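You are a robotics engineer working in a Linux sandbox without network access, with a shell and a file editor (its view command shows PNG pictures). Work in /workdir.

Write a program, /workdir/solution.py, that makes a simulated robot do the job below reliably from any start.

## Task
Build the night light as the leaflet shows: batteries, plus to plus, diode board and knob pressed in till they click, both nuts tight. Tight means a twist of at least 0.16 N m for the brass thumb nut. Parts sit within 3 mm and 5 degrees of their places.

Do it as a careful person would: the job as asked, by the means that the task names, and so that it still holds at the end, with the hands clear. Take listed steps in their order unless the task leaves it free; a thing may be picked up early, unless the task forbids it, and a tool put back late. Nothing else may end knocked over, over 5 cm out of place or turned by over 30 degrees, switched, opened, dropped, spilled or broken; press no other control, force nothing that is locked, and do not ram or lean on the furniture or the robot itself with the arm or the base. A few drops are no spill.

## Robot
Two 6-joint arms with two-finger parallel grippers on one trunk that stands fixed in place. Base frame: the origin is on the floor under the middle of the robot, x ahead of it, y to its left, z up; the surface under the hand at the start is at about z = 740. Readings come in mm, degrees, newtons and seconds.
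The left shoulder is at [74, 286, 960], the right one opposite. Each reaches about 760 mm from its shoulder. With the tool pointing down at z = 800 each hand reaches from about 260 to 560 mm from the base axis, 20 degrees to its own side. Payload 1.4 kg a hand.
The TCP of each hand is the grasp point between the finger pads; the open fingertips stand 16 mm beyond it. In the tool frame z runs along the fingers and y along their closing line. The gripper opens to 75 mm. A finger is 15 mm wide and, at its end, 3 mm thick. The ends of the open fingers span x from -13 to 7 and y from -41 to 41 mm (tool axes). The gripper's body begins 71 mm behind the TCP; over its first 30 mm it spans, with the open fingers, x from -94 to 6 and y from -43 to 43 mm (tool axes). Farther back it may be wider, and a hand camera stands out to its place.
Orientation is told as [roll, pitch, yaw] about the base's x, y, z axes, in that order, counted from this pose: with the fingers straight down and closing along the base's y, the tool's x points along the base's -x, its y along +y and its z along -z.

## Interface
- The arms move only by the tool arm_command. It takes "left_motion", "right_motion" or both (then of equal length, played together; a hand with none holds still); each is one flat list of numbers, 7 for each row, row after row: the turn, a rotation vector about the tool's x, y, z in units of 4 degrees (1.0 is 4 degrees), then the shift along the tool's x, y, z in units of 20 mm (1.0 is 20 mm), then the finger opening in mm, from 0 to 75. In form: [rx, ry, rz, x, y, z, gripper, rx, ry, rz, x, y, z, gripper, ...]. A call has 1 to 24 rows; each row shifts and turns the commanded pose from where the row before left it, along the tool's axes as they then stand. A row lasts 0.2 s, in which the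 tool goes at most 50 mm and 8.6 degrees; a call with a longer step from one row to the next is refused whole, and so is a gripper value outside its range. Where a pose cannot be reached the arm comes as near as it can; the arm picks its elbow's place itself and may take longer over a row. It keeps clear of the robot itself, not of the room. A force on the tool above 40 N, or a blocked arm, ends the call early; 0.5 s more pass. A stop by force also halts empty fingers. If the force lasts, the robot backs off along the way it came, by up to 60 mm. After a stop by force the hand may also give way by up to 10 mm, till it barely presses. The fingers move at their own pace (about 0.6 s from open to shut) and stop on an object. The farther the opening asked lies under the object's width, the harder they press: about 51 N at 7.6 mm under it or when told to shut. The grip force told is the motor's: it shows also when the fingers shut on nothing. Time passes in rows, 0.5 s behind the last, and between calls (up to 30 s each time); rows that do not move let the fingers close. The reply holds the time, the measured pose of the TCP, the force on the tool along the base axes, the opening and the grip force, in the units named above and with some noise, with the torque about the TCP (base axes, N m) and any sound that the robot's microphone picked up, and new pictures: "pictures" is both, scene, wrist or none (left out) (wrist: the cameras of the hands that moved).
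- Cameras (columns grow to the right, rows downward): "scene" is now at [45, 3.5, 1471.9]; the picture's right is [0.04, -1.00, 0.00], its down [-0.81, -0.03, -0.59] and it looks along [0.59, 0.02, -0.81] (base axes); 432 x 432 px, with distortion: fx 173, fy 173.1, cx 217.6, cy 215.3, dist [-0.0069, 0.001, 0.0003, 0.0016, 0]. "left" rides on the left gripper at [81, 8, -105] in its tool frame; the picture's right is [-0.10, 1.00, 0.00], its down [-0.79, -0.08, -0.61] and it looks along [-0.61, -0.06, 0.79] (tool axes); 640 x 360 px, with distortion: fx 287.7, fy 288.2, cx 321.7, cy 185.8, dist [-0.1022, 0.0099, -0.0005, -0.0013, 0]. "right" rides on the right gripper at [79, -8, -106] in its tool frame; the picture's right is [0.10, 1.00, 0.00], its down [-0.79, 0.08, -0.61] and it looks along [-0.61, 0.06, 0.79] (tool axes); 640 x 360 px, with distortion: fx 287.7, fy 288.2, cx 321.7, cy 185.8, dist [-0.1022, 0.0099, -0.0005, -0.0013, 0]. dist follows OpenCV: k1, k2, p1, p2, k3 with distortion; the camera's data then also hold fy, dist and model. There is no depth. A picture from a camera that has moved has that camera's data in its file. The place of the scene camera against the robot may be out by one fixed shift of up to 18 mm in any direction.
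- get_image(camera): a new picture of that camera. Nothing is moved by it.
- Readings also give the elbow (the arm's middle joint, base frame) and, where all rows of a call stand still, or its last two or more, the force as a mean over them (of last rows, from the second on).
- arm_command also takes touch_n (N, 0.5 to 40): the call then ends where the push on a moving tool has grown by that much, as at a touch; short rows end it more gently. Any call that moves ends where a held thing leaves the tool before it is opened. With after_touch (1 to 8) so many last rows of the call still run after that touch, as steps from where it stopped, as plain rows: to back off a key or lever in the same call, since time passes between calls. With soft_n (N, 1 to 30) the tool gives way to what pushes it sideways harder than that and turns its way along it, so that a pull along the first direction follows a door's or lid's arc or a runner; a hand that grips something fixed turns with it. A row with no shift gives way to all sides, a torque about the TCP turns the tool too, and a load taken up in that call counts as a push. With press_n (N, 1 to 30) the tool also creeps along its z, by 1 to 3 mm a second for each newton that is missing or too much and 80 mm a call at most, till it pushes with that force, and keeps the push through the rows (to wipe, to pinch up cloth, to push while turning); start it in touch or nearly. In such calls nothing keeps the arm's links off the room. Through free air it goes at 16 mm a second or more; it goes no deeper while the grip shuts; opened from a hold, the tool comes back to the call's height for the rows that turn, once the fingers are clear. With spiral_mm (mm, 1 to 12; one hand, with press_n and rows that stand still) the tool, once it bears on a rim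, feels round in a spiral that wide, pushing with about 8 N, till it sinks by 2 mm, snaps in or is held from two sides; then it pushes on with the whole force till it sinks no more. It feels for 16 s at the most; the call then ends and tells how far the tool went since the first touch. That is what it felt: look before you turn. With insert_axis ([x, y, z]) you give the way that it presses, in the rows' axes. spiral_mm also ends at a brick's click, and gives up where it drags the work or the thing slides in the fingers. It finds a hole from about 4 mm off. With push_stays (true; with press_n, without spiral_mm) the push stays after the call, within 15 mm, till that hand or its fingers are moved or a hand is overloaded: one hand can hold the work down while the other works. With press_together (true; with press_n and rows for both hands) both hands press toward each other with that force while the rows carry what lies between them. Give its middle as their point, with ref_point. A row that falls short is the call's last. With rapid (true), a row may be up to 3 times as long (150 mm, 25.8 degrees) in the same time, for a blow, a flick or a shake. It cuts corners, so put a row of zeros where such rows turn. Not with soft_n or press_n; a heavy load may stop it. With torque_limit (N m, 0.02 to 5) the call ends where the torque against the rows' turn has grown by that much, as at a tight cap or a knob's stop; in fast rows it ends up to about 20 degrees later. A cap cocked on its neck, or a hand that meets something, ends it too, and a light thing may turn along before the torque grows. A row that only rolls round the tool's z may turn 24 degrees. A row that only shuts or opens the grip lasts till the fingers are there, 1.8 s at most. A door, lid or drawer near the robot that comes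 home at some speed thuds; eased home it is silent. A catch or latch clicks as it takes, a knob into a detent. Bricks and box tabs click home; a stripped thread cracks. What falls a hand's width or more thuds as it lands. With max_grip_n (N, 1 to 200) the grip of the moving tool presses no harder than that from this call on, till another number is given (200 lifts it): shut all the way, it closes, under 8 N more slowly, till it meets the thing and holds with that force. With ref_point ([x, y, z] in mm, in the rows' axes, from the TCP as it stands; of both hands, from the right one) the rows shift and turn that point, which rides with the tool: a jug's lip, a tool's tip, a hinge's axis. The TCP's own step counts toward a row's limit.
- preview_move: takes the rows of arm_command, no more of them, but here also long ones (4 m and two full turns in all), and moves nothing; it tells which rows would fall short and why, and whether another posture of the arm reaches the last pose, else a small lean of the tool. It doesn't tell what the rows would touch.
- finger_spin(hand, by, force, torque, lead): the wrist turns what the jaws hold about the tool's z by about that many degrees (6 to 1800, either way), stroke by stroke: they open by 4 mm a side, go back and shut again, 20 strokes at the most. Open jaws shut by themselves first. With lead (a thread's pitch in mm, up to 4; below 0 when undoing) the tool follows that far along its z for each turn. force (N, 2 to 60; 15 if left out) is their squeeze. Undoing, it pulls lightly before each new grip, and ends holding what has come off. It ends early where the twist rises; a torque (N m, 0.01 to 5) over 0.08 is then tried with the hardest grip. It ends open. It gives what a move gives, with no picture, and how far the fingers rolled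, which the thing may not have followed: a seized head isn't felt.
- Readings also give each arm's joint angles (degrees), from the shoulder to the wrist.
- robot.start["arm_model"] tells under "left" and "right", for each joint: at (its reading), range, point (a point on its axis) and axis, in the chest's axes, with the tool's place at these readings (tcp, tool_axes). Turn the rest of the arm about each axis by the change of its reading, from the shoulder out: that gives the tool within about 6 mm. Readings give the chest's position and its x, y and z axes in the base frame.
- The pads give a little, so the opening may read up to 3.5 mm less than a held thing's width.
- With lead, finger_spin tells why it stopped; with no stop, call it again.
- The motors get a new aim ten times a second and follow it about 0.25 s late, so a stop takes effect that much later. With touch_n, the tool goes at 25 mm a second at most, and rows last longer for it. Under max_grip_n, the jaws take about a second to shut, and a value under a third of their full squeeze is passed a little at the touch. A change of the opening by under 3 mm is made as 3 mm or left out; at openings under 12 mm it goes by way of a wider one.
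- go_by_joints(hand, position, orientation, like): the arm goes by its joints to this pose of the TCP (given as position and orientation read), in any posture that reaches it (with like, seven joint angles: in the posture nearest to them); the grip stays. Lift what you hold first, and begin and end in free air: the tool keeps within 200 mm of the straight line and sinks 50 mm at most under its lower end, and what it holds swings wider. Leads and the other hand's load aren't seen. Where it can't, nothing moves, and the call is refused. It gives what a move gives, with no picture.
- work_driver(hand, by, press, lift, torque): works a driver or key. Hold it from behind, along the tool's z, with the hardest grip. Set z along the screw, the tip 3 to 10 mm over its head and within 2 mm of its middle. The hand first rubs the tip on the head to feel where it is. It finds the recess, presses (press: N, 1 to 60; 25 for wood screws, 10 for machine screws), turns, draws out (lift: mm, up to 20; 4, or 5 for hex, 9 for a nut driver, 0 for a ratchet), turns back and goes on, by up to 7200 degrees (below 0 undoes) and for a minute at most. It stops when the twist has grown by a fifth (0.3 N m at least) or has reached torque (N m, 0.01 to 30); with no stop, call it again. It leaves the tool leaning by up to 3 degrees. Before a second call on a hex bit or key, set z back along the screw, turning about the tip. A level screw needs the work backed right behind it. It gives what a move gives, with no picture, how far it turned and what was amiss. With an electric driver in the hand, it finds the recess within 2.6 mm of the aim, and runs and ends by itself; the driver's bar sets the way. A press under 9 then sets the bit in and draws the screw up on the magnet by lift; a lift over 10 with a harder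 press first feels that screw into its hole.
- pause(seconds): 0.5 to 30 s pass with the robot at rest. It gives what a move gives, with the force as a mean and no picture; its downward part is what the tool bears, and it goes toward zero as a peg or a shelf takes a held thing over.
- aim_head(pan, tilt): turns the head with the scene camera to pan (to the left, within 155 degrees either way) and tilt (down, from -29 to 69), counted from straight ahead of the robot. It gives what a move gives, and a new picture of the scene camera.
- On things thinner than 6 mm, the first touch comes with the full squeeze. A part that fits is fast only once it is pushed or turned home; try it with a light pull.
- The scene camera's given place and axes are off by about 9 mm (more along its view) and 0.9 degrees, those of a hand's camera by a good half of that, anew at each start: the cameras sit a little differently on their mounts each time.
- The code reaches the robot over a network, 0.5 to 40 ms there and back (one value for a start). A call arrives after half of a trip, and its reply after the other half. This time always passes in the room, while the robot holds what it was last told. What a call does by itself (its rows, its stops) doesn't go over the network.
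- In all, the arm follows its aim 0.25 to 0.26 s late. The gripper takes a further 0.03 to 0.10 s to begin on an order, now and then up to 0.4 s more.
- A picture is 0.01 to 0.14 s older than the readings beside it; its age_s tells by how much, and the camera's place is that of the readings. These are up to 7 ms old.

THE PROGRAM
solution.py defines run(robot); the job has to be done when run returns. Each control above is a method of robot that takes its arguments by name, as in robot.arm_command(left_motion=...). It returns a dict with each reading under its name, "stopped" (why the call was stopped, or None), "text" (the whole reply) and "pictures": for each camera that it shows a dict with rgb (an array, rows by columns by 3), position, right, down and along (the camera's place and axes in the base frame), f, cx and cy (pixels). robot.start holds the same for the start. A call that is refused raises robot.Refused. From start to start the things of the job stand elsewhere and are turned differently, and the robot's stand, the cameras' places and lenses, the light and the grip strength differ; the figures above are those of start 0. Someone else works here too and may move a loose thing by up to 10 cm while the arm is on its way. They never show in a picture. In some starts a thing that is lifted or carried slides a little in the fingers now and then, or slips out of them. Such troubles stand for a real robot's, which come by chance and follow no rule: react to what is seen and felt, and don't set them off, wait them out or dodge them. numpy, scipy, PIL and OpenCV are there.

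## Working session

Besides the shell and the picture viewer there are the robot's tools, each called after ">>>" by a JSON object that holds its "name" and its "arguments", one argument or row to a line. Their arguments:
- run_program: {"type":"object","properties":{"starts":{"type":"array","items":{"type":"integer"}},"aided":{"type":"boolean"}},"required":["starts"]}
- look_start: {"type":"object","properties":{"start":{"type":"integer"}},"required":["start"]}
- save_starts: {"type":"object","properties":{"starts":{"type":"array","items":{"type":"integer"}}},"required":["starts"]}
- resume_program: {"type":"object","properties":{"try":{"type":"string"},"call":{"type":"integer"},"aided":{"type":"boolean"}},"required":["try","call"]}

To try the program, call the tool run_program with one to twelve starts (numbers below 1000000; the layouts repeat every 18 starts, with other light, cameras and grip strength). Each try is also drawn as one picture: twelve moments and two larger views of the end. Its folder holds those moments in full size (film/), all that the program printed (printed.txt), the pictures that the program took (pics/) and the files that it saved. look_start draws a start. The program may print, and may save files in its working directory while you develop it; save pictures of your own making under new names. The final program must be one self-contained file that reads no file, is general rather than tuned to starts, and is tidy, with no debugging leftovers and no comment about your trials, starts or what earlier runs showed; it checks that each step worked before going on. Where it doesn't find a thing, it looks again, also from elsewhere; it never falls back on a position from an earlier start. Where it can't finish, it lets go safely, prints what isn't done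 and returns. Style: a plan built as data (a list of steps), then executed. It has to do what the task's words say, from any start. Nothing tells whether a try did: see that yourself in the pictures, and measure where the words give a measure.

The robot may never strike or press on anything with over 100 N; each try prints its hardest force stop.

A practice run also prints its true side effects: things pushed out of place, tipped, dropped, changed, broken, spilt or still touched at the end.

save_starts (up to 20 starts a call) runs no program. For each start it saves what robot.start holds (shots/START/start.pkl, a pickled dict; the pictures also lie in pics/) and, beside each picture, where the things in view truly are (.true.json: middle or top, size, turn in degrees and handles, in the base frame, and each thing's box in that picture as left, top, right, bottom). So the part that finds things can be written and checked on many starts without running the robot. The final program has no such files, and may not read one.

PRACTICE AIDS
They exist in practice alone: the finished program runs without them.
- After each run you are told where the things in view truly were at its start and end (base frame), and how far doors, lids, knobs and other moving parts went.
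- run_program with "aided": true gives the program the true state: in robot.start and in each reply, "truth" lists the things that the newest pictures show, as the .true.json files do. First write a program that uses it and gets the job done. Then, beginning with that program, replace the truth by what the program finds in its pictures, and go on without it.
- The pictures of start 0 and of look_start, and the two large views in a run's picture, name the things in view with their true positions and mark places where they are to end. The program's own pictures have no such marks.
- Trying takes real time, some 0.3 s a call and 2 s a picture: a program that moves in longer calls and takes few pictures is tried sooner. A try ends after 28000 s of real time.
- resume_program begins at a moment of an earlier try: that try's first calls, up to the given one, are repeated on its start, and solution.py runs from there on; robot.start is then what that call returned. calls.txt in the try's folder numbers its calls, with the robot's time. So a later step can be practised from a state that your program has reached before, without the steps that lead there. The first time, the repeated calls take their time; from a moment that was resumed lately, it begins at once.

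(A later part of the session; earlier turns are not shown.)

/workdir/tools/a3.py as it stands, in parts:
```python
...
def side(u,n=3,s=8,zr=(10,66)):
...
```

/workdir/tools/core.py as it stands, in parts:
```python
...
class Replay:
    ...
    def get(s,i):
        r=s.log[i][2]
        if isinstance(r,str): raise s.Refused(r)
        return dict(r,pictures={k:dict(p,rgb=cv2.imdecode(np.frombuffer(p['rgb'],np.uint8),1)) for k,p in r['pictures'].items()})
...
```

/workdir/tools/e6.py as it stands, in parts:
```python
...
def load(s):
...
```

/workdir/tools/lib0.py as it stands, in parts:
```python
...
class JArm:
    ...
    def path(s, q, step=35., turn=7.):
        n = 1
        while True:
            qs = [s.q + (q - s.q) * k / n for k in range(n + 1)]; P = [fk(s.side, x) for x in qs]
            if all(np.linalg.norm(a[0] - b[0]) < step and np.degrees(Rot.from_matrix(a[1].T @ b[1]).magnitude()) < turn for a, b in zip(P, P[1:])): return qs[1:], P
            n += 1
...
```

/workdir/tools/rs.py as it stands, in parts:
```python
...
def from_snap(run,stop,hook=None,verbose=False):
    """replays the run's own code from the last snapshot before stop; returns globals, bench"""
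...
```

View /workdir/runs/035_start60/film.png

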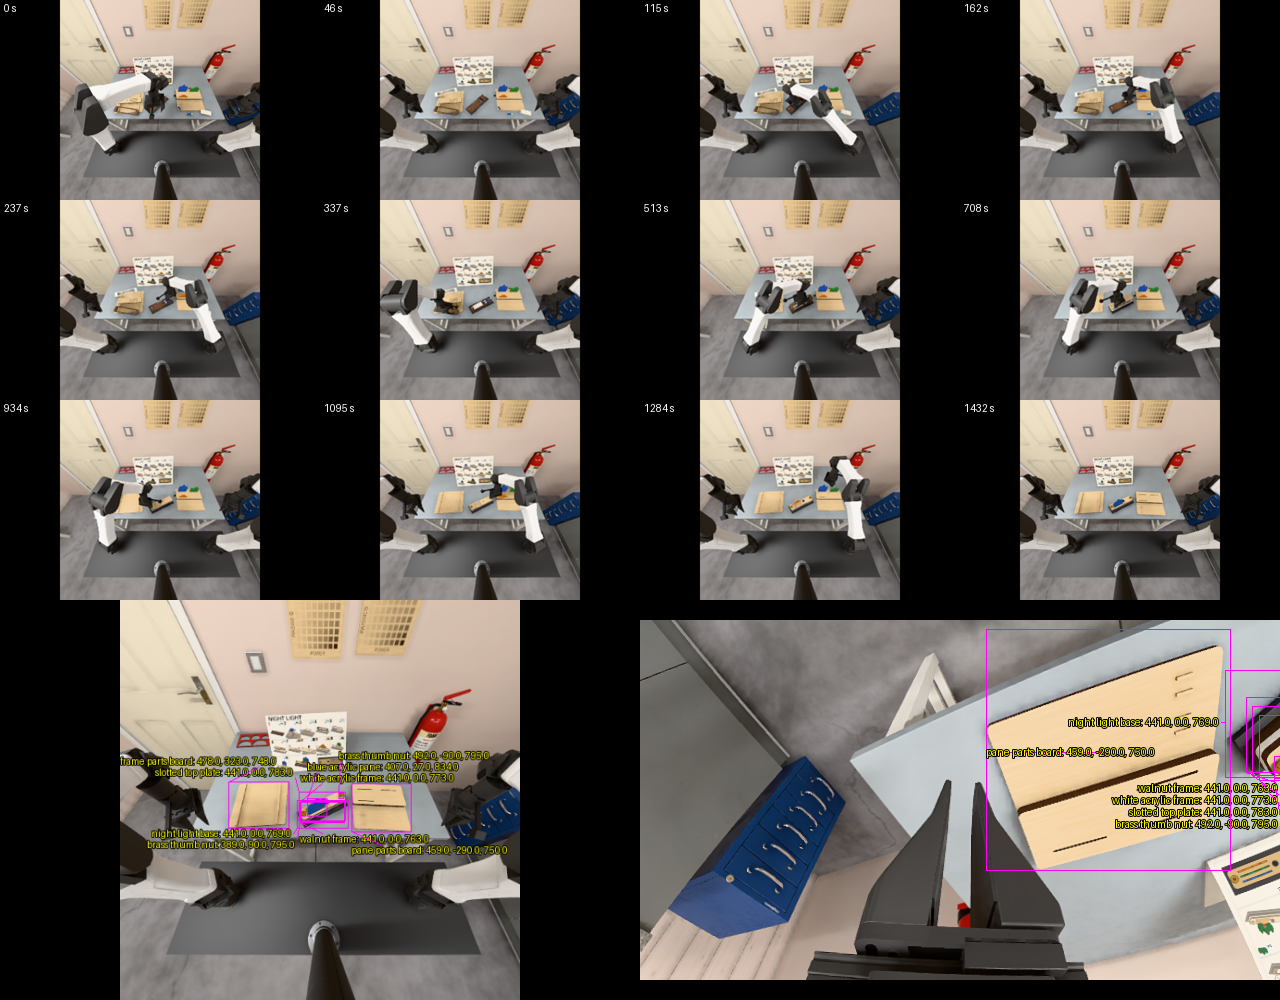

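```bash
cd /workdir; cat tools/n.sh; sed -n '/== diode board try 0/,/== diode board try 4/p' runs/035_start61/notes.txt | grep -v "try \[" | cut -c1-230 | head -150
```

```text
#!/bin/bash
# n.sh run_start [from-pattern] [lines] : compact notes
f=$(ls -d /workdir/runs/$1*)/notes.txt
grep -v "^      try\|  station [a-z]" $f | sed 's/  */ /g; s/\[ /[/g; s/ \]/]/g' | awk -v p="${2:-.}" '$0~p{on=1} on' | head -${3:-60} | cut -c1-${4:-190}
== diode board try 0 call 128 t 236
    station blue pane now 17.6 best 17.6
    station green pane now 12.7 best 11.1
    station orange pane now 2.9 best 1.7
    station knob now 0.0 best 0.0
    station nut now 7.7 best 0.5
    station nut now 3.7 best 0.5
    station top plate now 2.1 best 2.1
    station white frame now 19.3 best 19.3
    station walnut frame now 1.4 best 1.4
    station diode board now 2.3 best 2.1
  station 205 [368.26 150.   743.     0.     0.   -90.  ] 73.8 80.5
  diode board: right cost 2.3 final True gap 8.0 tool [  4.17  -0.    20.18  31.26  -0.   177.27] goal [ 423.61  117.62  757.71   -0.     -0.   -120.  ]
    [132r] diode board True 1.00/156/0.8 slip 0 
    [133r] diode board True 0.97/152/0.5 slip 0 
    steer 0 miss 0.69 [ 0.    0.    0.    0.1  -0.16  0.  ]
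    grasp err [ 1.77 -1.37  0.44  0.07  0.17 -0.06]
    [137r] diode board True 0.86/100/1.4 slip 0 
    in hand [-1.35  0.12 -0.61  0.38 -0.46 -0.11] 41.3 [0.7, 0.7, -2.6]
    [140r] base True 0.96/147/0.9 slip 0 
    [140r] diode board True 0.95/110/0.4 slip 0.25 
    [144r] base True 0.96/154/1.5 slip 0 
    [144r] diode board True 0.96/109/0.4 slip 0 
    steer 2 miss 0.30 [ 0.   -0.12  0.    0.04 -0.06  0.05]
    [148r] base True 0.97/152/1.1 slip 0 
    [148r] diode board True 0.95/108/0.4 slip 0 
    steer 5 miss 1.10 [ 0.   -0.81  0.    0.2   0.18 -0.01]
    [156r] base True 0.97/151/1.8 slip 0 
    [156r] diode board True 0.97/113/0.2 slip 0 
    steer 5 miss 2.55 [ 0.    1.22  0.   -0.56 -0.11 -0.03]
    [164r] base True 0.97/150/1.4 slip 0 
    [164r] diode board True 0.96/112/0.4 slip 0 
    steer 1 miss 0.25 [ 0.    0.55  0.   -0.03  0.06  0.02]
    hover [-1.71  0.07 13.6 ] 5.096074729011956 [ 49.  65.  47.  47.  87. -12.] [-0.06 -0.82  0.13 -0.57 -0.06  0.13]
    sunk [-1.02 -0.24 11.99] 3.489673763391192 [-1.7, -1.3, -0.4]
    rubbed [ 0.78 -1.04  8.11] -0.392500271283712 [-3.0, -2.1, 1.9]
    [168r] base True 0.95/153/0.7 slip 0 
    [168r] diode board True 0.98/112/0.3 slip 0 
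    landed [0. 0.] [ 1.   -1.97  8.3 ] -0.1972766758315636 TRUE [40.44 -2.05 28.  ] yaw 0.0 tilt 1 base [443.0, 151.0, 769.0] -120.0
    post 0.5238809279521999 [350.55 235.3  801.57 -17.88 -17.88  29.52]
    [174r] base True 0.96/152/1.1 slip 0 
    [174l] base True 0.92/236/1.2 slip 0 
    [174l] diode board True 0.68/70/2.3 slip 0 
    [174r] diode board True 0.99/115/3.5 slip 0 
    side True slide [-0.83  0.    0.42  0.    0.01 -0.  ] before [-0.34  0.01 -0.45  0.2   0.05 -0.17]
    [174r] diode board True 0.99/117/0.9 slip 0 
    [179r] base True 0.96/157/0.6 slip 0 
    [179r] diode board True 0.94/110/1.1 slip 0 
    steer 1 miss 0.27 [ 0.    0.32  0.   -0.02  0.02  0.25]
    [181r] base True 0.98/158/1.5 slip 0 
    [181r] diode board True 0.94/110/1.0 slip 0 
    steer 0 miss 0.38 [ 0.    0.36  0.   -0.02  0.13  0.3 ]
    hover [-1.18  0.   11.85] 3.3537992990444074 [ 49.  65.  48.  46.  86. -12.] [-0.06 -0.83 -0.34 -0.13 -0.15  0.13]
    sunk [-0.64 -0.57 11.  ] 2.5046227966833605 [-1.9, -2.2, 0.3]
    rubbed [ 1.14 -1.58  7.02] -1.4794259608993805 [0.3, 0.5, 2.0]
    [184r] base True 0.95/154/0.5 slip 0 
    [184r] diode board True 0.97/111/1.4 slip 0 
    landed [0. 0.] [ 1.17 -0.78  7.25] -1.2521455906816534 TRUE [40.81 -0.69 27.  ] yaw 0.0 tilt 0 base [443.0, 151.0, 769.0] -120.0
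    [189r] base True 0.97/153/1.1 slip 0 
    [189r] diode board True 0.97/113/1.4 slip 0 
    steer 5 miss 0.62 [ 0.    0.04  0.   -0.11 -0.1  -0.  ]
    [197r] base True 0.98/157/0.6 slip 0 
    [197r] diode board True 0.97/114/1.4 slip 0 
    steer 2 miss 0.42 [ 0.   -0.1   0.   -0.07 -0.08  0.01]
    [201r] base True 0.94/153/1.1 slip 0 
    [201r] diode board True 0.95/108/1.4 slip 0 
    steer 5 miss 0.54 [ 0.    0.27  0.   -0.02  0.15  0.01]
    [207r] base True 0.96/153/2.6 slip 0 
    [207r] diode board True 0.96/112/1.3 slip 0 
    steer 5 miss 1.56 [ 0.    1.48  0.   -0.34 -0.07  0.05]
    hover [-2.28  0.69 22.08] 13.577902829237996 [ 49.  64.  46.  48.  86. -12.] [-0.06 -0.83 -0.68 -0.   -0.15  0.  ]
    sunk [ 0.14 -0.2  14.84] 6.344587482071869 [-0.2, -0.2, 0.1]
    rubbed [ 6.05 -2.64  8.58] 0.07939588380390816 [-3.9, -3.8, 1.4]
    [215r] base True 0.94/161/0.6 slip 0 
    [215r] diode board True 0.96/110/1.6 slip 0 
    landed [0.8 0. ] [ 6.2  -3.63  8.67] 0.1734861270693493 TRUE [45.91 -3.52 29.  ] yaw 0.0 tilt 2 base [443.0, 151.0, 769.0] -120.0
    [221r] base True 0.94/152/1.0 slip 0 
    [221r] diode board True 0.96/110/1.5 slip 0 
    steer 2 miss 0.21 [ 0.    0.23  0.    0.   -0.06 -0.04]
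    [225r] base True 0.96/149/1.0 slip 0 
    [225r] diode board True 0.97/113/1.4 slip 0 
    steer 0 miss 0.44 [ 0.    0.83  0.    0.07 -0.02  0.16]
    hover [-3.79  0.65 16.39] 7.8876216301888 [ 49.  64.  48.  47.  86. -12.] [-0.06 -1.09 -0.9   0.09 -0.08  0.  ]
    sunk [-2.16 -0.41 14.27] 5.769806324361934 [-0.9, -1.3, -0.4]
    rubbed [ 7.88 -1.73  8.41] -0.0933223016473228 [-2.4, -2.3, 1.2]
    [228r] base True 0.93/161/1.1 slip 0 
    [228r] diode board True 0.96/110/1.6 slip 0 
    landed [-0.8  0. ] [ 7.34 -0.24  8.78] 0.275008774926345 TRUE [46.64 -0.78 28.  ] yaw 0.0 tilt 1 base [443.0, 151.0, 769.0] -120.0
    post 0.557870319187808 [354.15 234.9  817.27 -17.88 -17.88  29.52]
    [234r] base True 0.93/125/0.9 slip 0 
    [234l] base True 0.80/235/0.9 slip 0 
    [234l] diode board True 0.67/68/2.5 slip 0 
    [234r] diode board True 0.92/108/3.2 slip 0 
    side True slide [-0.16  0.    0.17  0.   -0.27 -0.  ] before [ 0.    0.05 -0.13  0.13  0.06 -0.19]
    [234r] diode board True 0.92/108/1.0 slip 0 
    [239r] base True 0.96/146/1.4 slip 0 
    [239r] diode board True 0.96/113/0.8 slip 0 
    steer 5 miss 0.40 [0.   0.85 0.   0.01 0.12 0.05]
    [246r] base True 0.95/158/1.1 slip 0 
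    [246r] diode board True 0.93/110/0.7 slip 0 
    steer 0 miss 0.30 [ 0.    0.77  0.    0.   -0.09  0.02]
    hover [-2.46  1.38 15.73] 7.234641829075326 [ 49.  65.  47.  47.  86. -12.] [-0.06 -1.09 -0.58 -0.17 -0.08  0.  ]
    sunk [-2.23  1.34 14.23] 5.728509142067605 [-0.8, -1.3, 0.0]
    rubbed [4.61 0.33 8.62] 0.12448422033635254 [-2.6, -2.8, 1.7]
    [249r] base True 0.91/160/0.7 slip 0 
    [249r] diode board True 0.97/112/0.8 slip 0 
    landed [0.  0.7] [5.19 1.04 8.37] -0.13112753980003689 TRUE [44.77  0.45 28.  ] yaw 0.0 tilt 1 base [443.0, 151.0, 769.0] -120.0
    [254r] base True 0.96/152/0.9 slip 0 
    [254r] diode board True 0.97/113/0.7 slip 0 
    steer 5 miss 1.19 [ 0.    0.49  0.    0.26 -0.04 -0.03]
    [260r] base True 0.97/154/1.7 slip 0 
    [260r] diode board True 0.97/114/0.8 slip 0 
    steer 2 miss 0.33 [0.   0.41 0.   0.06 0.07 0.04]
    [263r] base True 0.98/157/1.7 slip 0 
    [263r] diode board True 0.95/111/0.7 slip 0 
    steer 1 miss 0.18 [ 0.    0.39  0.    0.03 -0.    0.06]
    [265r] base True 0.97/152/0.9 slip 0 
    [265r] diode board True 0.96/113/0.6 slip 0 
    steer 0 miss 0.31 [0.   0.39 0.   0.06 0.02 0.07]
    hover [-1.58 -0.46 12.18] 3.6825167379742645 [ 49.  65.  48.  46.  86. -12.] [-0.06 -0.99 -0.52 -0.14  0.03  0.  ]
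    sunk [-1.38 -0.93 10.85] 2.3547889785318823 [-2.3, -1.9, -0.2]
    rubbed [ 1.04 -0.91  6.33] -2.1739463455141284 [-1.0, 0.0, 0.7]
    [268r] base True 0.96/152/0.9 slip 0 
    [268r] diode board True 0.97/111/0.8 slip 0 
    landed [ 0.  -0.7] [ 1.16 -0.08  7.29] -1.205369762486658 TRUE [40.81 -0.69 27.  ] yaw 0.0 tilt 0 base [443.0, 151.0, 769.0] -120.0
    [273r] base True 0.96/153/1.0 slip 0 
    [273r] diode board True 0.97/112/0.7 slip 0 
    steer 5 miss 0.43 [ 0.    0.6   0.   -0.01 -0.12  0.02]
    [279r] base True 0.96/154/1.4 slip 0 
    [279r] diode board True 0.97/114/0.7 slip 0 
    steer 5 miss 1.75 [ 0.    1.53  0.    0.36 -0.18 -0.04]
    [286r] base True 0.95/148/0.9 slip 0 
    [286r] diode board True 0.95/112/0.6 slip 0 
    steer 5 miss 9.16 [ 0.    3.19  0.    2.02  0.05 -0.04]
    [295r] base True 0.97/107/1.8 slip 0 
    [295r] diode board False 0.15/18/1.6 slip 0 
TROUBLE call 295: the diode board does not sit in the hand as it should
== diode board try 1 call 295 t 438
    [298r] diode board False 0.11/13/1.8 slip 0 
TROUBLE call 298: the diode board does not sit in the hand as it should
== diode board try 2 call 298 t 445
    [301r] diode board True 0.58/69/2.6 slip 1 
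TROUBLE call 301: the right arm does not reach that far
== diode board try 3 call 301 t 451
TROUBLE call 302: the right arm does not reach that far
== diode board try 4 call 302 t 454
```

```bash
cd /workdir; cat tools/lg.py; cat tools/rs.py; python3 tools/lg.py 035_start61 138 168 | cut -c1-220
```

```text
# lg.py run a b : calls with joint readings
from core import *
d=glob.glob('/workdir/runs/'+sys.argv[1]+'*')[0]; L=pickle.load(open(d+'/log.pkl','rb'))
for i in range(int(sys.argv[2]),int(sys.argv[3])+1):
    n,kw,r=L[i]
    if isinstance(r,str): print(i,n,'REFUSED',r[:200]); continue
    side=kw.get('hand') or kw.get('camera') or ('left' if 'left_motion' in kw else 'right')
    if n=='get_image': print(i,n); continue
    q=joints_for(1 if side=='left' else -1,read_pose(r,side))
    print(i,side[0],n[:3],len(kw.get(side+'_motion',[]))//7,'t%.0f'%r['time_s'],q,np.array(r[side+'_position']).round(1),r[side+'_ft_force'],r[side+'_opening'],[l[:260] for l in r['text'].split('\n') if not l.startswith(('left','right','time','chest','head'))] or '')
from core import *
import core, io, contextlib as _c
Z=open('/workdir/src/z_debug.py').read(); ZS=Z[Z.index('SNAPS = {}'):Z.index('class Recorder')]
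def rundir(run): return glob.glob('/workdir/runs/'+run+'*')[0]
def from_snap(run,stop,hook=None,verbose=False):
    """replays the run's own code from the last snapshot before stop; returns globals, bench"""
    d=rundir(run); G={'__name__':'sol','_pickle':pickle}; exec(compile(open(d+'/solution.py').read().split('# ---- development only')[0],'sol','exec'),G); exec(ZS,G)
    for l in open(d+'/solution.py'):
        if l.startswith('PLAN[:]'): exec(l,G)
    G['note']=(lambda *a:print(*a,file=sys.stderr)) if verbose else (lambda *a:None); G['CALLS']=[0]; G['sounds']=lambda a:''; G['snapshot']=lambda *a:None
    G['truth']=lambda b,a,p:(a.reply.get('pictures') or a.play([a.command],picture=True)) and '' if b.robot.log[0][2].get('truth') else ''
    if hook: hook(G)
    start,snaps=pickle.load(open(d+'/snaps.pkl','rb')); notes=open(d+'/notes.txt').read()
    import re; firsts=[int(x) for x in re.findall(r'try 0 call (\d+)',notes)]
    call=max(c for c in snaps if c<stop and c in firsts); R=Replay(d,stop); R.n=call
    b,left=G['restore'](R,G['unpack'](start),snaps[call])
    try:
        with _c.redirect_stdout(io.StringIO()): G['execute'](b,list(G['PLAN'])[-left:])
    except EndOfLog: pass
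    return G,b,R
def current(run,call):
    """bench of the current source at a snapshot"""
    d=rundir(run); G=vars(core); G['_pickle']=pickle; exec(ZS,G); start,snaps=pickle.load(open(d+'/snaps.pkl','rb')); R=Replay(d); R.n=call
    return G['restore'](R,G['unpack'](start),snaps[call])[0],R
def feed(b,R,to):
    """gives the arms the logged readings up to a call"""
    while R.n<to:
        R.n+=1; n,kw,r=R.log[R.n]
        if isinstance(r,str): continue
        side=kw.get('hand') or kw.get('camera') or ('left' if 'left_motion' in kw else 'right'); a=b.arms[side=='right']
        if n=='get_image': a.reply['pictures']=R.get(R.n)['pictures']
        else: a.reply=R.get(R.n); a.take_reading(a.reply)
    return a
138 r go_ 0 t259 [ 14.12  38.66  97.79  39.59 110.57  75.72] [ 455.6 -219.6  785.1] [1.1, 1.3, -2.2] 41.3 
139 r arm 24 t265 [ 49.31  59.47  43.41  55.2   86.28 -11.85] [416.9 117.8 858.8] [-1.9, -1.2, -0.1] 41.3 
140 r arm 3 t266 [ 49.37  66.22  42.24  51.97  86.25 -12.08] [418.8 120.8 804.7] [-3.3, -3.9, -1.1] 41.3 
141 r arm 4 t268 [ 49.03  65.82  46.64  47.18  86.7  -11.22] [422.1 118.5 789.5] [4.7, 4.7, -0.8] 41.3 
142 r arm 2 t269 [ 49.06  65.44  47.38  46.52  86.57 -11.63] [422.  119.  789.7] [4.7, 5.6, -1.2] 41.3 
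143 r arm 3 t270 [ 49.06  65.56  46.98  46.8   86.57 -11.63] [422.3 119.3 790.4] [0.9, 1.4, -3.3] 41.3 
144 get_image
145 r arm 2 t271 [ 49.21  65.53  47.26  46.71  86.86 -11.5 ] [421.2 119.1 789.4] [2.2, 2.4, -2.3] 41.3 
146 r arm 2 t272 [ 49.14  65.61  47.22  46.75  86.92 -11.67] [421.8 118.3 788.8] [3.9, 3.7, 0.6] 41.3 
147 r arm 3 t273 [ 48.99  64.69  48.08  46.61  86.45 -11.7 ] [421.3 117.6 793.1] [3.8, 4.8, -1.7] 41.3 
148 get_image
149 r arm 2 t274 [ 49.    64.73  49.67  44.92  86.72 -11.5 ] [421.1 116.5 785.9] [5.1, 5.6, -1.0] 41.3 
150 r arm 2 t275 [ 49.04  64.69  50.12  44.38  86.81 -11.45] [421.  116.7 784.3] [2.9, 3.3, -1.7] 41.3 
151 r arm 2 t276 [ 49.02  64.61  50.67  43.82  86.79 -11.46] [421.  116.5 782.7] [4.2, 3.7, -0.2] 41.3 
152 r arm 2 t277 [ 49.02  64.59  50.76  43.73  86.88 -11.46] [421.2 116.3 782.5] [2.4, 4.0, 1.3] 41.3 
153 r arm 2 t278 [ 48.99  64.59  50.77  43.72  86.87 -11.49] [421.4 116.1 782.5] [2.7, 3.1, 0.1] 41.3 
154 r arm 4 t279 [ 48.92  64.72  49.65  44.99  86.53 -11.48] [421.1 116.3 786. ] [-3.5, -2.8, -1.3] 41.3 
155 r arm 3 t280 [ 48.93  64.83  47.52  46.87  86.2  -11.46] [421.8 118.7 794.4] [-3.8, -4.3, -1.2] 41.3 
156 get_image
157 r arm 2 t282 [ 48.99  64.81  47.46  46.96  86.7  -11.5 ] [422.5 118.1 794.9] [-0.7, -0.9, -1.5] 41.3 
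158 r arm 2 t283 [ 49.02  64.7   47.64  46.81  87.1  -11.47] [423.2 117.6 795.1] [0.5, 1.4, -1.2] 41.3 
159 r arm 2 t284 [ 49.03  64.78  47.42  46.73  87.09 -11.62] [423.9 118.5 795.5] [2.1, 0.0, -1.0] 41.3 
160 r arm 2 t285 [ 49.03  64.81  47.02  46.71  87.01 -11.6 ] [425.  120.1 797.3] [-1.6, -2.7, -2.1] 41.3 
161 r arm 2 t286 [ 49.01  64.88  46.1   48.19  86.93 -11.66] [423.7 118.6 800.2] [-1.3, -1.9, -2.3] 41.3 
162 r arm 3 t287 [ 48.94  64.85  46.87  47.23  86.48 -11.62] [423.5 119.3 797.3] [-1.2, -0.1, 0.7] 41.3 
163 r arm 2 t288 [ 49.08  65.15  46.99  46.94  86.38 -11.69] [422.2 120.2 794.1] [0.6, 1.2, 1.3] 41.3 
164 get_image
165 r arm 2 t289 [ 49.08  65.13  47.17  46.95  86.56 -11.6 ] [421.9 119.3 793.4] [-0.1, -0.7, -1.4] 41.3 
166 r arm 5 t290 [ 49.16  65.31  47.14  47.01  86.53 -11.54] [420.8 119.4 791.8] [-1.7, -1.3, -0.4] 41.3 
167 r arm 18 t294 [ 49.12  65.71  47.17  47.28  86.15 -11.63] [418.7 118.  787.8] [-3.0, -2.1, 1.9] 41.3 
168 get_image
```

```bash
cd /workdir; cat > tools/w1.py <<'E'
# w1.py run a b : joint commands less motors for each call
from rs import *
run,a,b=sys.argv[1],int(sys.argv[2]),int(sys.argv[3])
def hook(G):
    old=G['Arm'].play
    def play(s,commands,*x,**k):
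        m=s.motors.copy(); d=s.droop.copy(); old(s,commands,*x,**k); n=s.robot.n
        if n>=a:
            C=np.array(commands)-m; i=abs(C-d).max(1).argmax()
            print(n,s.side[0],len(C),'peak',C[i],'end',C[-1],'moved',s.motors-m,'R' if k.get('rapid') else '', np.array(s.reply[s.side+'_joint angles'])[[1,3,4]])
    G['Arm'].play=play
from_snap(run,b,hook)
E
python3 tools/w1.py 035_start61 141 166; echo; python3 tools/w1.py 035_start61 273 295
```

```text
(no output)
```

```bash
cd /workdir; grep -n "class Replay" -A28 tools/core.py; cat > /tmp/t.py <<'E'
import sys; sys.path.insert(0,'/workdir/tools')
from rs import *
G,b,R=from_snap('035_start61',150,None,True); print(R.n)
E
python3 /tmp/t.py 2>&1 | tail -20
```

```text
29:class Replay:
30-    class Refused(Exception): pass
31-    def __init__(s,d,stop=None):
32-        s.log=pickle.load(open(d+'/log.pkl','rb')); s.n=0; s.stop=stop; s.start=s.get(0)
33-    def get(s,i):
34-        r=s.log[i][2]
35-        if isinstance(r,str): raise s.Refused(r)
36-        return dict(r,pictures={k:dict(p,rgb=cv2.imdecode(np.frombuffer(p['rgb'],np.uint8),1)) for k,p in r['pictures'].items()})
37-    def __getattr__(s,name):
38-        def call(**kw):
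39-            s.n+=1
40-            if s.n>=len(s.log) or (s.stop and s.n>s.stop): raise EndOfLog()
41-            if s.log[s.n][0]!=name: print('DIVERGED',s.n,name,s.log[s.n][0]); raise EndOfLog()
42-            return s.get(s.n)
43-        return call
44-def replay_to(d,stop,hook=None):
45-    """run the run's own solution.py against its log up to a call; returns its globals and the locals of its frames"""
46-    d=glob.glob('/workdir/runs/'+d+'*')[0]; G={'__name__':'sol'}; src=open(d+'/solution.py').read().split('# ---- development only')[0]; exec(compile(src,'sol','exec'),G)
47-    if hook: hook(G)
48-    R=Replay(d,stop); import io,contextlib; loc={}
49-    try:
50-        with contextlib.redirect_stdout(io.StringIO()): G['run'](R)
51-    except EndOfLog:
52-        tb=sys.exc_info()[2]
53-        while tb:
54-            for k,v in tb.tb_frame.f_locals.items(): loc.setdefault(k,v)
55-            tb=tb.tb_next
56-    return G,loc,R
57-def free_fit(v,thing,sig=(3,3,3,2,2,2)):
    station top plate now 2.1 best 2.1
    station white frame now 19.3 best 19.3
    station walnut frame now 1.4 best 1.4
    station diode board now 2.3 best 2.1
  station 205 [368.26 150.   743.     0.     0.   -90.  ] 73.8 80.5
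  diode board: right cost 2.3 final True gap 8.0 tool [  4.17  -0.    20.18  31.26  -0.   177.27] goal [ 423.61  117.62  757.71   -0.     -0.   -120.  ]
    [0r] diode board True 1.00/156/0.8 slip 0 
    [0r] diode board True 0.97/152/0.5 slip 0 
    steer 0 miss 0.69 [ 0.    0.    0.    0.1  -0.16  0.  ]
    grasp err [ 1.77 -1.37  0.44  0.07  0.17 -0.06]
    [0r] diode board True 0.86/100/1.4 slip 0 
    in hand [-1.35  0.12 -0.61  0.38 -0.46 -0.11] 41.3 [0.7, 0.7, -2.6]
    [0r] base True 0.96/147/0.9 slip 0 
    [0r] diode board True 0.95/110/0.4 slip 0.25 
    [0r] base True 0.96/154/1.5 slip 0 
    [0r] diode board True 0.96/109/0.4 slip 0 
    steer 2 miss 0.30 [ 0.   -0.12  0.    0.04 -0.06  0.05]
    [0r] base True 0.97/152/1.1 slip 0 
    [0r] diode board True 0.95/108/0.4 slip 0 
151
```

```bash
cd /workdir; sed -i "s/\[\[1,3,4\]\])/[[1,3,4]],file=sys.stderr)/" tools/w1.py; python3 tools/w1.py 035_start61 141 166 2>&1; echo; python3 tools/w1.py 035_start61 280 295 2>&1
```

```text
141 r 4 peak [-0.6  -2.75  5.14 -6.12  1.56  1.8 ] end [-0.6  -2.75  5.14 -6.12  1.56  1.8 ] moved [-0.34 -0.25  4.07 -4.54  0.47  0.88]  [65.9 46.5 47.3]
142 r 2 peak [-0.06 -2.92  1.21 -1.79  0.   -1.16] end [-0.06 -2.92  1.21 -1.79  0.   -1.16] moved [ 0.04 -0.32  0.63 -0.57 -0.1  -0.4 ]  [65.6 47.1 46.7]
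143 r 3 peak [-0.06 -2.8  -1.5   1.12  0.    0.13] end [-0.06 -2.8  -1.5   1.12  0.    0.13] moved [-0.02 -0.02 -0.12  0.06 -0.07 -0.01]  [65.5 47.  46.8]
145 r 2 peak [-0.06 -0.93 -0.01  1.53  2.4   0.13] end [-0.06 -0.93 -0.01 -0.41  0.    0.13] moved [0.16 0.04 0.11 0.04 0.29 0.07] R [65.6 47.1 46.8]
146 r 2 peak [-0.06 -0.93 -0.01  1.51  2.22 -1.44] end [-0.06 -0.93 -0.01 -0.41  0.    0.13] moved [-0.07 -0.01  0.16 -0.12  0.08 -0.13] R [65.6 47.3 46.7]
147 r 3 peak [-0.49 -3.14 -0.01  0.93 -1.61  0.13] end [-0.49 -3.14 -0.01  0.93 -1.61  0.13] moved [-0.15 -0.85  0.71 -0.03 -0.48 -0.02]  [64.7 48.  46.7]
149 r 2 peak [-0.06 -0.82 -0.01 -2.84  2.69  1.7 ] end [-0.06 -0.82 -0.01 -0.41  0.    0.13] moved [ 0.01 -0.06  1.79 -1.85  0.28  0.2 ] R [64.7 49.8 44.8]
150 r 2 peak [-0.06 -0.82 -0.01  1.76  2.65  0.13] end [-0.06 -0.82 -0.01 -0.41  0.    0.13] moved [ 0.04  0.04  0.31 -0.42  0.09  0.03] R [64.7 50.1 44.4]
151 r 2 peak [-0.06 -0.82 -0.01  2.09  3.09  0.13] end [-0.06 -0.82 -0.01 -0.41  0.    0.13] moved [-0.02 -0.02  0.43 -0.47 -0.01 -0.  ] R [64.7 50.5 43.9]
152 r 2 peak [-0.06 -0.82 -0.01  2.64  3.34  0.13] end [-0.06 -0.82 -0.01 -0.41  0.    0.13] moved [ 0.    0.02  0.   -0.02  0.1   0.  ] R [64.7 50.5 43.9]
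153 r 2 peak [-0.06 -0.82 -0.01  2.73  3.33  0.13] end [-0.06 -0.82 -0.01 -0.41  0.    0.13] moved [-0.03 -0.    0.    0.    0.   -0.01] R [64.7 50.5 43.9]
154 r 4 peak [-0.43  0.99 -4.2   3.61 -1.57  0.13] end [-0.43  0.99 -4.2   3.61 -1.57  0.13] moved [-0.08  0.09 -1.03  1.18 -0.38  0.  ]  [64.8 49.5 45.1]
155 r 3 peak [-0.06  0.9  -3.69  2.94 -1.19  0.13] end [-0.06  0.9  -3.69  2.94 -1.19  0.13] moved [ 0.01  0.05 -2.    1.78 -0.32  0.01]  [64.8 47.5 46.9]
157 r 2 peak [-0.06 -0.82 -0.49 -1.56  3.24 -1.43] end [-0.06 -0.82 -0.49 -0.02  0.    0.13] moved [ 0.06 -0.06 -0.    0.04  0.51 -0.02] R [64.8 47.5 46.9]
158 r 2 peak [-0.06 -0.82 -0.49 -1.88  2.72 -1.51] end [-0.06 -0.82 -0.49 -0.02  0.    0.13] moved [ 0.03 -0.03  0.02 -0.03  0.39  0.02] R [64.7 47.5 46.9]
159 r 2 peak [-0.06 -0.82 -0.49 -2.1  -2.01 -1.67] end [-0.06 -0.82 -0.49 -0.02  0.    0.13] moved [ 0.02 -0.02  0.01 -0.26 -0.   -0.13] R [64.7 47.5 46.6]
160 r 2 peak [-0.06 -0.82 -0.49 -1.81 -2.13 -1.55] end [-0.06 -0.82 -0.49 -0.02  0.    0.13] moved [-0.01  0.06 -0.47  0.03 -0.09  0.01] R [64.8 47.1 46.7]
161 r 2 peak [-0.06 -0.82 -0.49  3.2  -2.12 -1.65] end [-0.06 -0.82 -0.49 -0.02  0.    0.13] moved [-0.02  0.04 -0.86  1.43 -0.09 -0.08] R [64.8 46.2 48.1]
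162 r 3 peak [-0.39  0.91  2.01 -2.78 -1.63  0.13] end [-0.39  0.91  2.01 -2.78 -1.63  0.13] moved [-0.06  0.01  0.68 -0.88 -0.41  0.07]  [64.9 46.9 47.2]
163 r 2 peak [-0.06  0.9   1.76 -2.35 -1.31 -0.84] end [-0.06  0.9   1.76 -2.35 -1.31 -0.84] moved [ 0.12  0.31  0.11 -0.29 -0.16 -0.09]  [65.2 47.  46.9]
165 r 2 peak [-0.06 -0.82  0.13  2.05  2.24  1.51] end [-0.06 -0.82  0.13 -0.57 -0.06  0.13] moved [ 0.01 -0.04  0.22 -0.01  0.19  0.1 ] R [65.1 47.2 46.9]
166 r 5 peak [-0.06  1.79  0.13 -0.57 -0.06  0.13] end [-0.06  1.79  0.13 -0.57 -0.06  0.13] moved [ 0.09  0.13  0.08 -0.03 -0.02  0.03]  [65.2 47.3 46.9]

280 r 2 peak [-0.06 -0.99 -0.92  0.02 -2.58  1.42] end [-0.06 -0.99 -0.92  0.02  0.03  0.  ] moved [-0.04  0.05 -0.53  0.12 -0.4   0.24] R [64.7 47.2 47.2]
281 r 2 peak [-0.06 -0.99 -0.92  1.76 -2.32  0.  ] end [-0.06 -0.99 -0.92  0.02  0.03  0.  ] moved [-0.03  0.03 -0.71  0.71 -0.13 -0.02] R [64.7 46.5 47.9]
282 r 2 peak [-0.06 -0.99 -0.92  1.39 -2.35  0.  ] end [-0.06 -0.99 -0.92  0.02  0.03  0.  ] moved [-0.05 -0.02 -0.   -0.01 -0.21  0.03] R [64.7 46.5 47.9]
283 r 2 peak [-0.06 -0.99 -0.92  1.73 -2.14  0.  ] end [-0.06 -0.99 -0.92  0.02  0.03  0.  ] moved [-0.06 -0.01 -0.12  0.27 -0.08  0.01] R [64.7 46.4 48.2]
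284 r 2 peak [-0.06 -0.99 -0.92  1.45 -2.32 -1.13] end [-0.06 -0.99 -0.92  0.02  0.03  0.  ] moved [-0.06 -0.   -0.75  0.37 -0.16 -0.01] R [64.7 45.6 48.5]
285 r 4 peak [ 0.6   1.02  2.2  -2.69  1.98  0.  ] end [ 0.6   1.02  2.2  -2.69  1.98  0.  ] moved [ 0.33  0.09  1.73 -1.28  0.97 -0.01]  [64.8 47.4 47.3]
287 r 2 peak [-0.06 -0.99 -0.96  1.03 -2.19 -1.23] end [-0.06 -0.99 -0.96 -0.08 -0.02  0.  ] moved [-0.09 -0.06 -0.86  0.23 -0.13 -0.01] R [64.7 46.5 47.5]
288 r 2 peak [-0.06 -0.99 -0.96  1.87 -2.11 -1.31] end [-0.06 -0.99 -0.96 -0.08 -0.02  0.  ] moved [-0.09  0.01 -1.09  0.71 -0.19 -0.03] R [64.7 45.4 48.2]
289 r 2 peak [-0.06 -0.99 -0.96  1.87 -1.92 -1.33] end [-0.06 -0.99 -0.96 -0.08 -0.02  0.  ] moved [-0.08 -0.02 -0.25  0.19 -0.09 -0.18] R [64.7 45.2 48.4]
290 r 2 peak [-0.06 -0.99 -0.96  2.2  -2.19  0.  ] end [-0.06 -0.99 -0.96 -0.08 -0.02  0.  ] moved [-0.06  0.02 -1.51  0.75 -0.21  0.01] R [64.7 43.6 49.1]
291 r 2 peak [-0.06 -0.99 -0.96  2.   -2.17  0.  ] end [-0.06 -0.99 -0.96 -0.08 -0.02  0.  ] moved [ 0.05  0.08 -1.66  0.85 -0.12  0.  ] R [64.8 42.  50. ]
292 r 8 peak [ 0.47  0.93  5.79 -4.26  1.75  0.  ] end [ 0.47  0.93  5.79 -4.26  1.75  0.  ] moved [ 0.27 -0.86  5.12 -5.02  0.35  0.02]  [63.9 47.1 45. ]
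293 r 5 peak [-0.06  1.79  0.78  3.76  1.64  0.  ] end [-0.06  1.79  0.78  3.76  1.64  0.  ] moved [-0.1   0.07 -0.12  0.2   0.07 -0.01]  [64.  47.  45.2]
294 r 5 peak [0.31 2.24 0.91 4.07 1.57 0.  ] end [0.31 2.24 0.91 4.07 1.57 0.  ] moved [ 0.13  0.03 -0.04  0.17  0.02 -0.04]  [64.  46.9 45.3]
```

```bash
cd /workdir; cat tools/pics.py | head -30; python3 tools/pics.py 035_start61 2 1.0 - 144 148 156 174
```

```text
# pics.py run cols scale crop(x0,y0,x1,y1|-) idx...   montage of logged pictures by call index
from core import *
R=Replay(glob.glob('/workdir/runs/'+sys.argv[1]+'*')[0]); cols=int(sys.argv[2]); sc=float(sys.argv[3]); crop=[0,0,640,360] if sys.argv[4]=='-' else [int(x) for x in sys.argv[4].split(',')]
have=[i for i,l in enumerate(R.log) if not isinstance(l[2],str) and l[2]['pictures']]; out=[]
for a in sys.argv[5:]:
    idx=[i for i in have if int(a.split(':')[0])<=i<=int(a.split(':')[1])] if ':' in a else [min(have,key=lambda i:abs(i-int(a)))]
    for i in idx:
        for k,p in R.get(i)['pictures'].items():
            o=cv2.resize(p['rgb'][crop[1]:crop[3],crop[0]:crop[2]],None,fx=sc,fy=sc,interpolation=cv2.INTER_CUBIC if sc>1 else cv2.INTER_AREA)
            o=(255*(o/255.)**.8).astype(np.uint8); cv2.putText(o,f'{i}{k[0]}',(2,12),0,.45,(255,0,0),1); out.append(o)
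save('/workdir/view/a.png',grid(out,cols))
```

View /workdir/view/a.png

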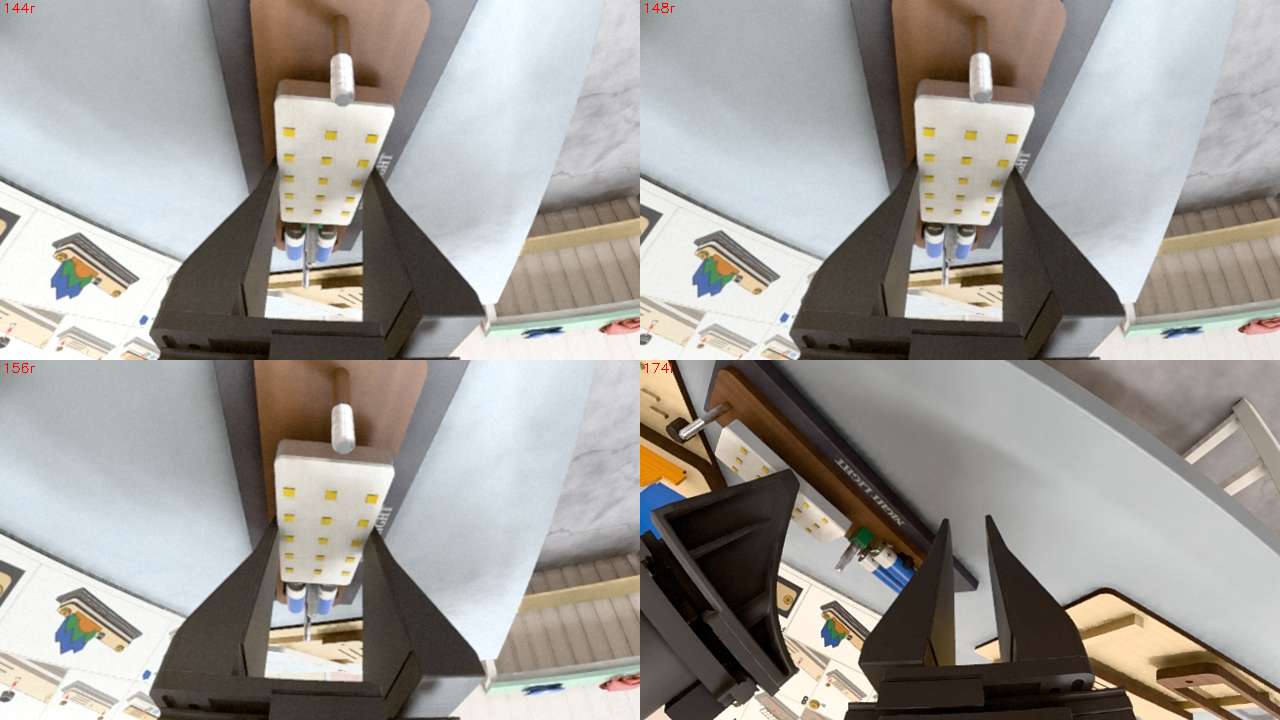

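```bash
cd /workdir; cat tools/tr.py; python3 tools/tr.py 035_start61 diode 138 305; python3 tools/tr.py 035_start61 "light base" 138 305; python3 - <<'E'
import sys; sys.path.insert(0,'/workdir/tools')
import pickle
L=pickle.load(open('/workdir/runs/035_start61/log.pkl','rb'))
for i in (141,142,143,147,149,150,154,155,161,292,293,294): print(i,L[i][2]['right_torque'],L[i][2]['right_ft_force'],L[i][2]['right_elbow'],L[i][2]['right_joint angles'])
print(L[149][2]['text'])
E
```

```text
# tr.py run name-part a b : truth of things over calls
from core import *
d=glob.glob('/workdir/runs/'+sys.argv[1]+'*')[0]; L=pickle.load(open(d+'/log.pkl','rb')); last=None
for i in range(int(sys.argv[3]),min(int(sys.argv[4])+1,len(L))):
    r=L[i][2]
    if isinstance(r,str) or not r.get('truth') or not r['pictures']: continue
    now=[(t['centre'],t.get('yaw'),t.get('tilt')) for t in r['truth'] if sys.argv[2] in t['name']]
    if now and now!=last: print(i,now); last=now
140 [([422.0, 119.0, 787.0], -120.0, 1)]
144 [([423.0, 119.0, 771.0], -120.0, 0)]
148 [([422.0, 118.0, 774.0], -120.0, 0)]
156 [([423.0, 119.0, 777.0], -120.0, 0)]
164 [([425.0, 120.0, 776.0], -120.0, 1)]
168 [([421.0, 117.0, 771.0], -120.0, 1)]
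173 [([421.0, 117.0, 778.0], -120.0, 1)]
179 [([423.0, 118.0, 775.0], -120.0, 1)]
181 [([424.0, 118.0, 775.0], -120.0, 1)]
184 [([422.0, 116.0, 770.0], -120.0, 0)]
189 [([423.0, 118.0, 775.0], -120.0, 1)]
197 [([424.0, 118.0, 774.0], -120.0, 1)]
201 [([421.0, 115.0, 774.0], -120.0, 0)]
207 [([425.0, 117.0, 775.0], -120.0, 1)]
215 [([417.0, 113.0, 772.0], -120.0, 2)]
221 [([422.0, 115.0, 772.0], -120.0, 0)]
225 [([426.0, 120.0, 779.0], -120.0, 1)]
228 [([419.0, 111.0, 771.0], -120.0, 1)]
233 [([422.0, 114.0, 791.0], -120.0, 1)]
239 [([425.0, 119.0, 779.0], -120.0, 1)]
246 [([425.0, 118.0, 779.0], -120.0, 1)]
249 [([421.0, 112.0, 771.0], -120.0, 1)]
254 [([425.0, 118.0, 776.0], -120.0, 1)]
260 [([423.0, 120.0, 775.0], -120.0, 1)]
263 [([424.0, 118.0, 775.0], -120.0, 1)]
265 [([424.0, 119.0, 775.0], -120.0, 1)]
268 [([422.0, 116.0, 770.0], -120.0, 0)]
273 [([423.0, 116.0, 774.0], -121.0, 0)]
279 [([424.0, 116.0, 777.0], -120.0, 0)]
286 [([424.0, 117.0, 778.0], -120.0, 1)]
295 [([433.0, 129.0, 790.0], -120.0, 17)]
298 [([501.0, 40.0, 761.0], -151.0, 11)]
301 [([507.0, 46.0, 768.0], -151.0, 12)]
140 [([443.0, 151.0, 769.0], -120.0, 0)]
141 [-0.02, 0.03, 0.06] [4.7, 4.7, -0.8] [231.1, -103.0, 1068.1] [49.0, 65.9, 0.0, 46.5, 47.3, 86.7, -11.2]
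142 [0.0, 0.05, -0.05] [4.7, 5.6, -1.2] [231.0, -103.0, 1069.0] [49.1, 65.6, 0.0, 47.1, 46.7, 86.6, -11.6]
143 [0.01, 0.01, -0.03] [0.9, 1.4, -3.3] [231.0, -103.0, 1069.0] [49.0, 65.5, 0.0, 47.0, 46.8, 86.5, -11.6]
147 [-0.02, 0.0, -0.01] [3.8, 4.8, -1.7] [229.9, -105.0, 1073.0] [49.0, 64.7, 0.0, 48.0, 46.7, 86.4, -11.7]
149 [-0.02, 0.01, 0.02] [5.1, 5.6, -1.0] [229.9, -105.0, 1073.0] [49.0, 64.7, 0.0, 49.8, 44.8, 86.7, -11.5]
150 [-0.02, 0.03, 0.03] [2.9, 3.3, -1.7] [229.9, -105.0, 1073.0] [49.0, 64.7, 0.0, 50.1, 44.4, 86.8, -11.5]
154 [-0.02, -0.07, -0.03] [-3.5, -2.8, -1.3] [229.9, -105.0, 1072.1] [48.9, 64.8, 0.0, 49.5, 45.1, 86.5, -11.5]
155 [-0.02, -0.07, -0.01] [-3.8, -4.3, -1.2] [229.9, -105.0, 1072.1] [48.9, 64.8, 0.0, 47.5, 46.9, 86.2, -11.5]
161 [0.01, -0.03, -0.01] [-1.3, -1.9, -2.3] [230.1, -104.9, 1072.1] [49.0, 64.8, 0.0, 46.2, 48.1, 86.9, -11.7]
292 [0.24, -0.1, -0.02] [1.8, 2.0, 6.3] [228.2, -106.0, 1075.9] [49.1, 63.9, 0.0, 47.1, 45.0, 86.2, -11.7]
293 [0.24, -0.08, 0.02] [1.3, 1.6, 4.1] [229.0, -106.0, 1075.9] [49.0, 64.0, 0.0, 47.0, 45.2, 86.3, -11.7]
294 [0.25, -0.1, 0.05] [-1.9, -3.6, 3.4] [227.9, -105.1, 1075.8] [49.2, 64.0, 0.0, 46.9, 45.3, 86.3, -11.7]
time_s: 274.2
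left_position: [269.2, 417.0, 954.6]
left_orientation: [-1.6, 0.7, 28.2]
left_ft_force: [0.9, 1.0, 1.4]
left_torque: [0.1, -0.03, 0.02]
left_opening: 18.0
left_grip_force: 0.1
left_joint angles: [-30.0, 3.6, 0.0, 106.8, 70.4, 88.4, -1.8]
left_elbow: [91.9, 318.3, 1223.1]
right_position: [421.1, 116.5, 785.9]
right_orientation: [-1.1, -20.9, 61.3]
right_ft_force: [5.1, 5.6, -1.0]
right_torque: [-0.02, 0.01, 0.02]
right_opening: 41.3
right_grip_force: 56.8
right_joint angles: [49.0, 64.7, 0.0, 49.8, 44.8, 86.7, -11.5]
right_elbow: [229.9, -105.0, 1073.0]
right joints allow a turn about the tool's z of: [130.0, -110.0]
chest position: [0.0, -0.1, 959.9]
chest axes: [[1.0, 0.0, 0.0], [0.0, 1.0, 0.0], [0.0, 0.0, 1.0]]
head pan, tilt: [13.5, 56.2]
```

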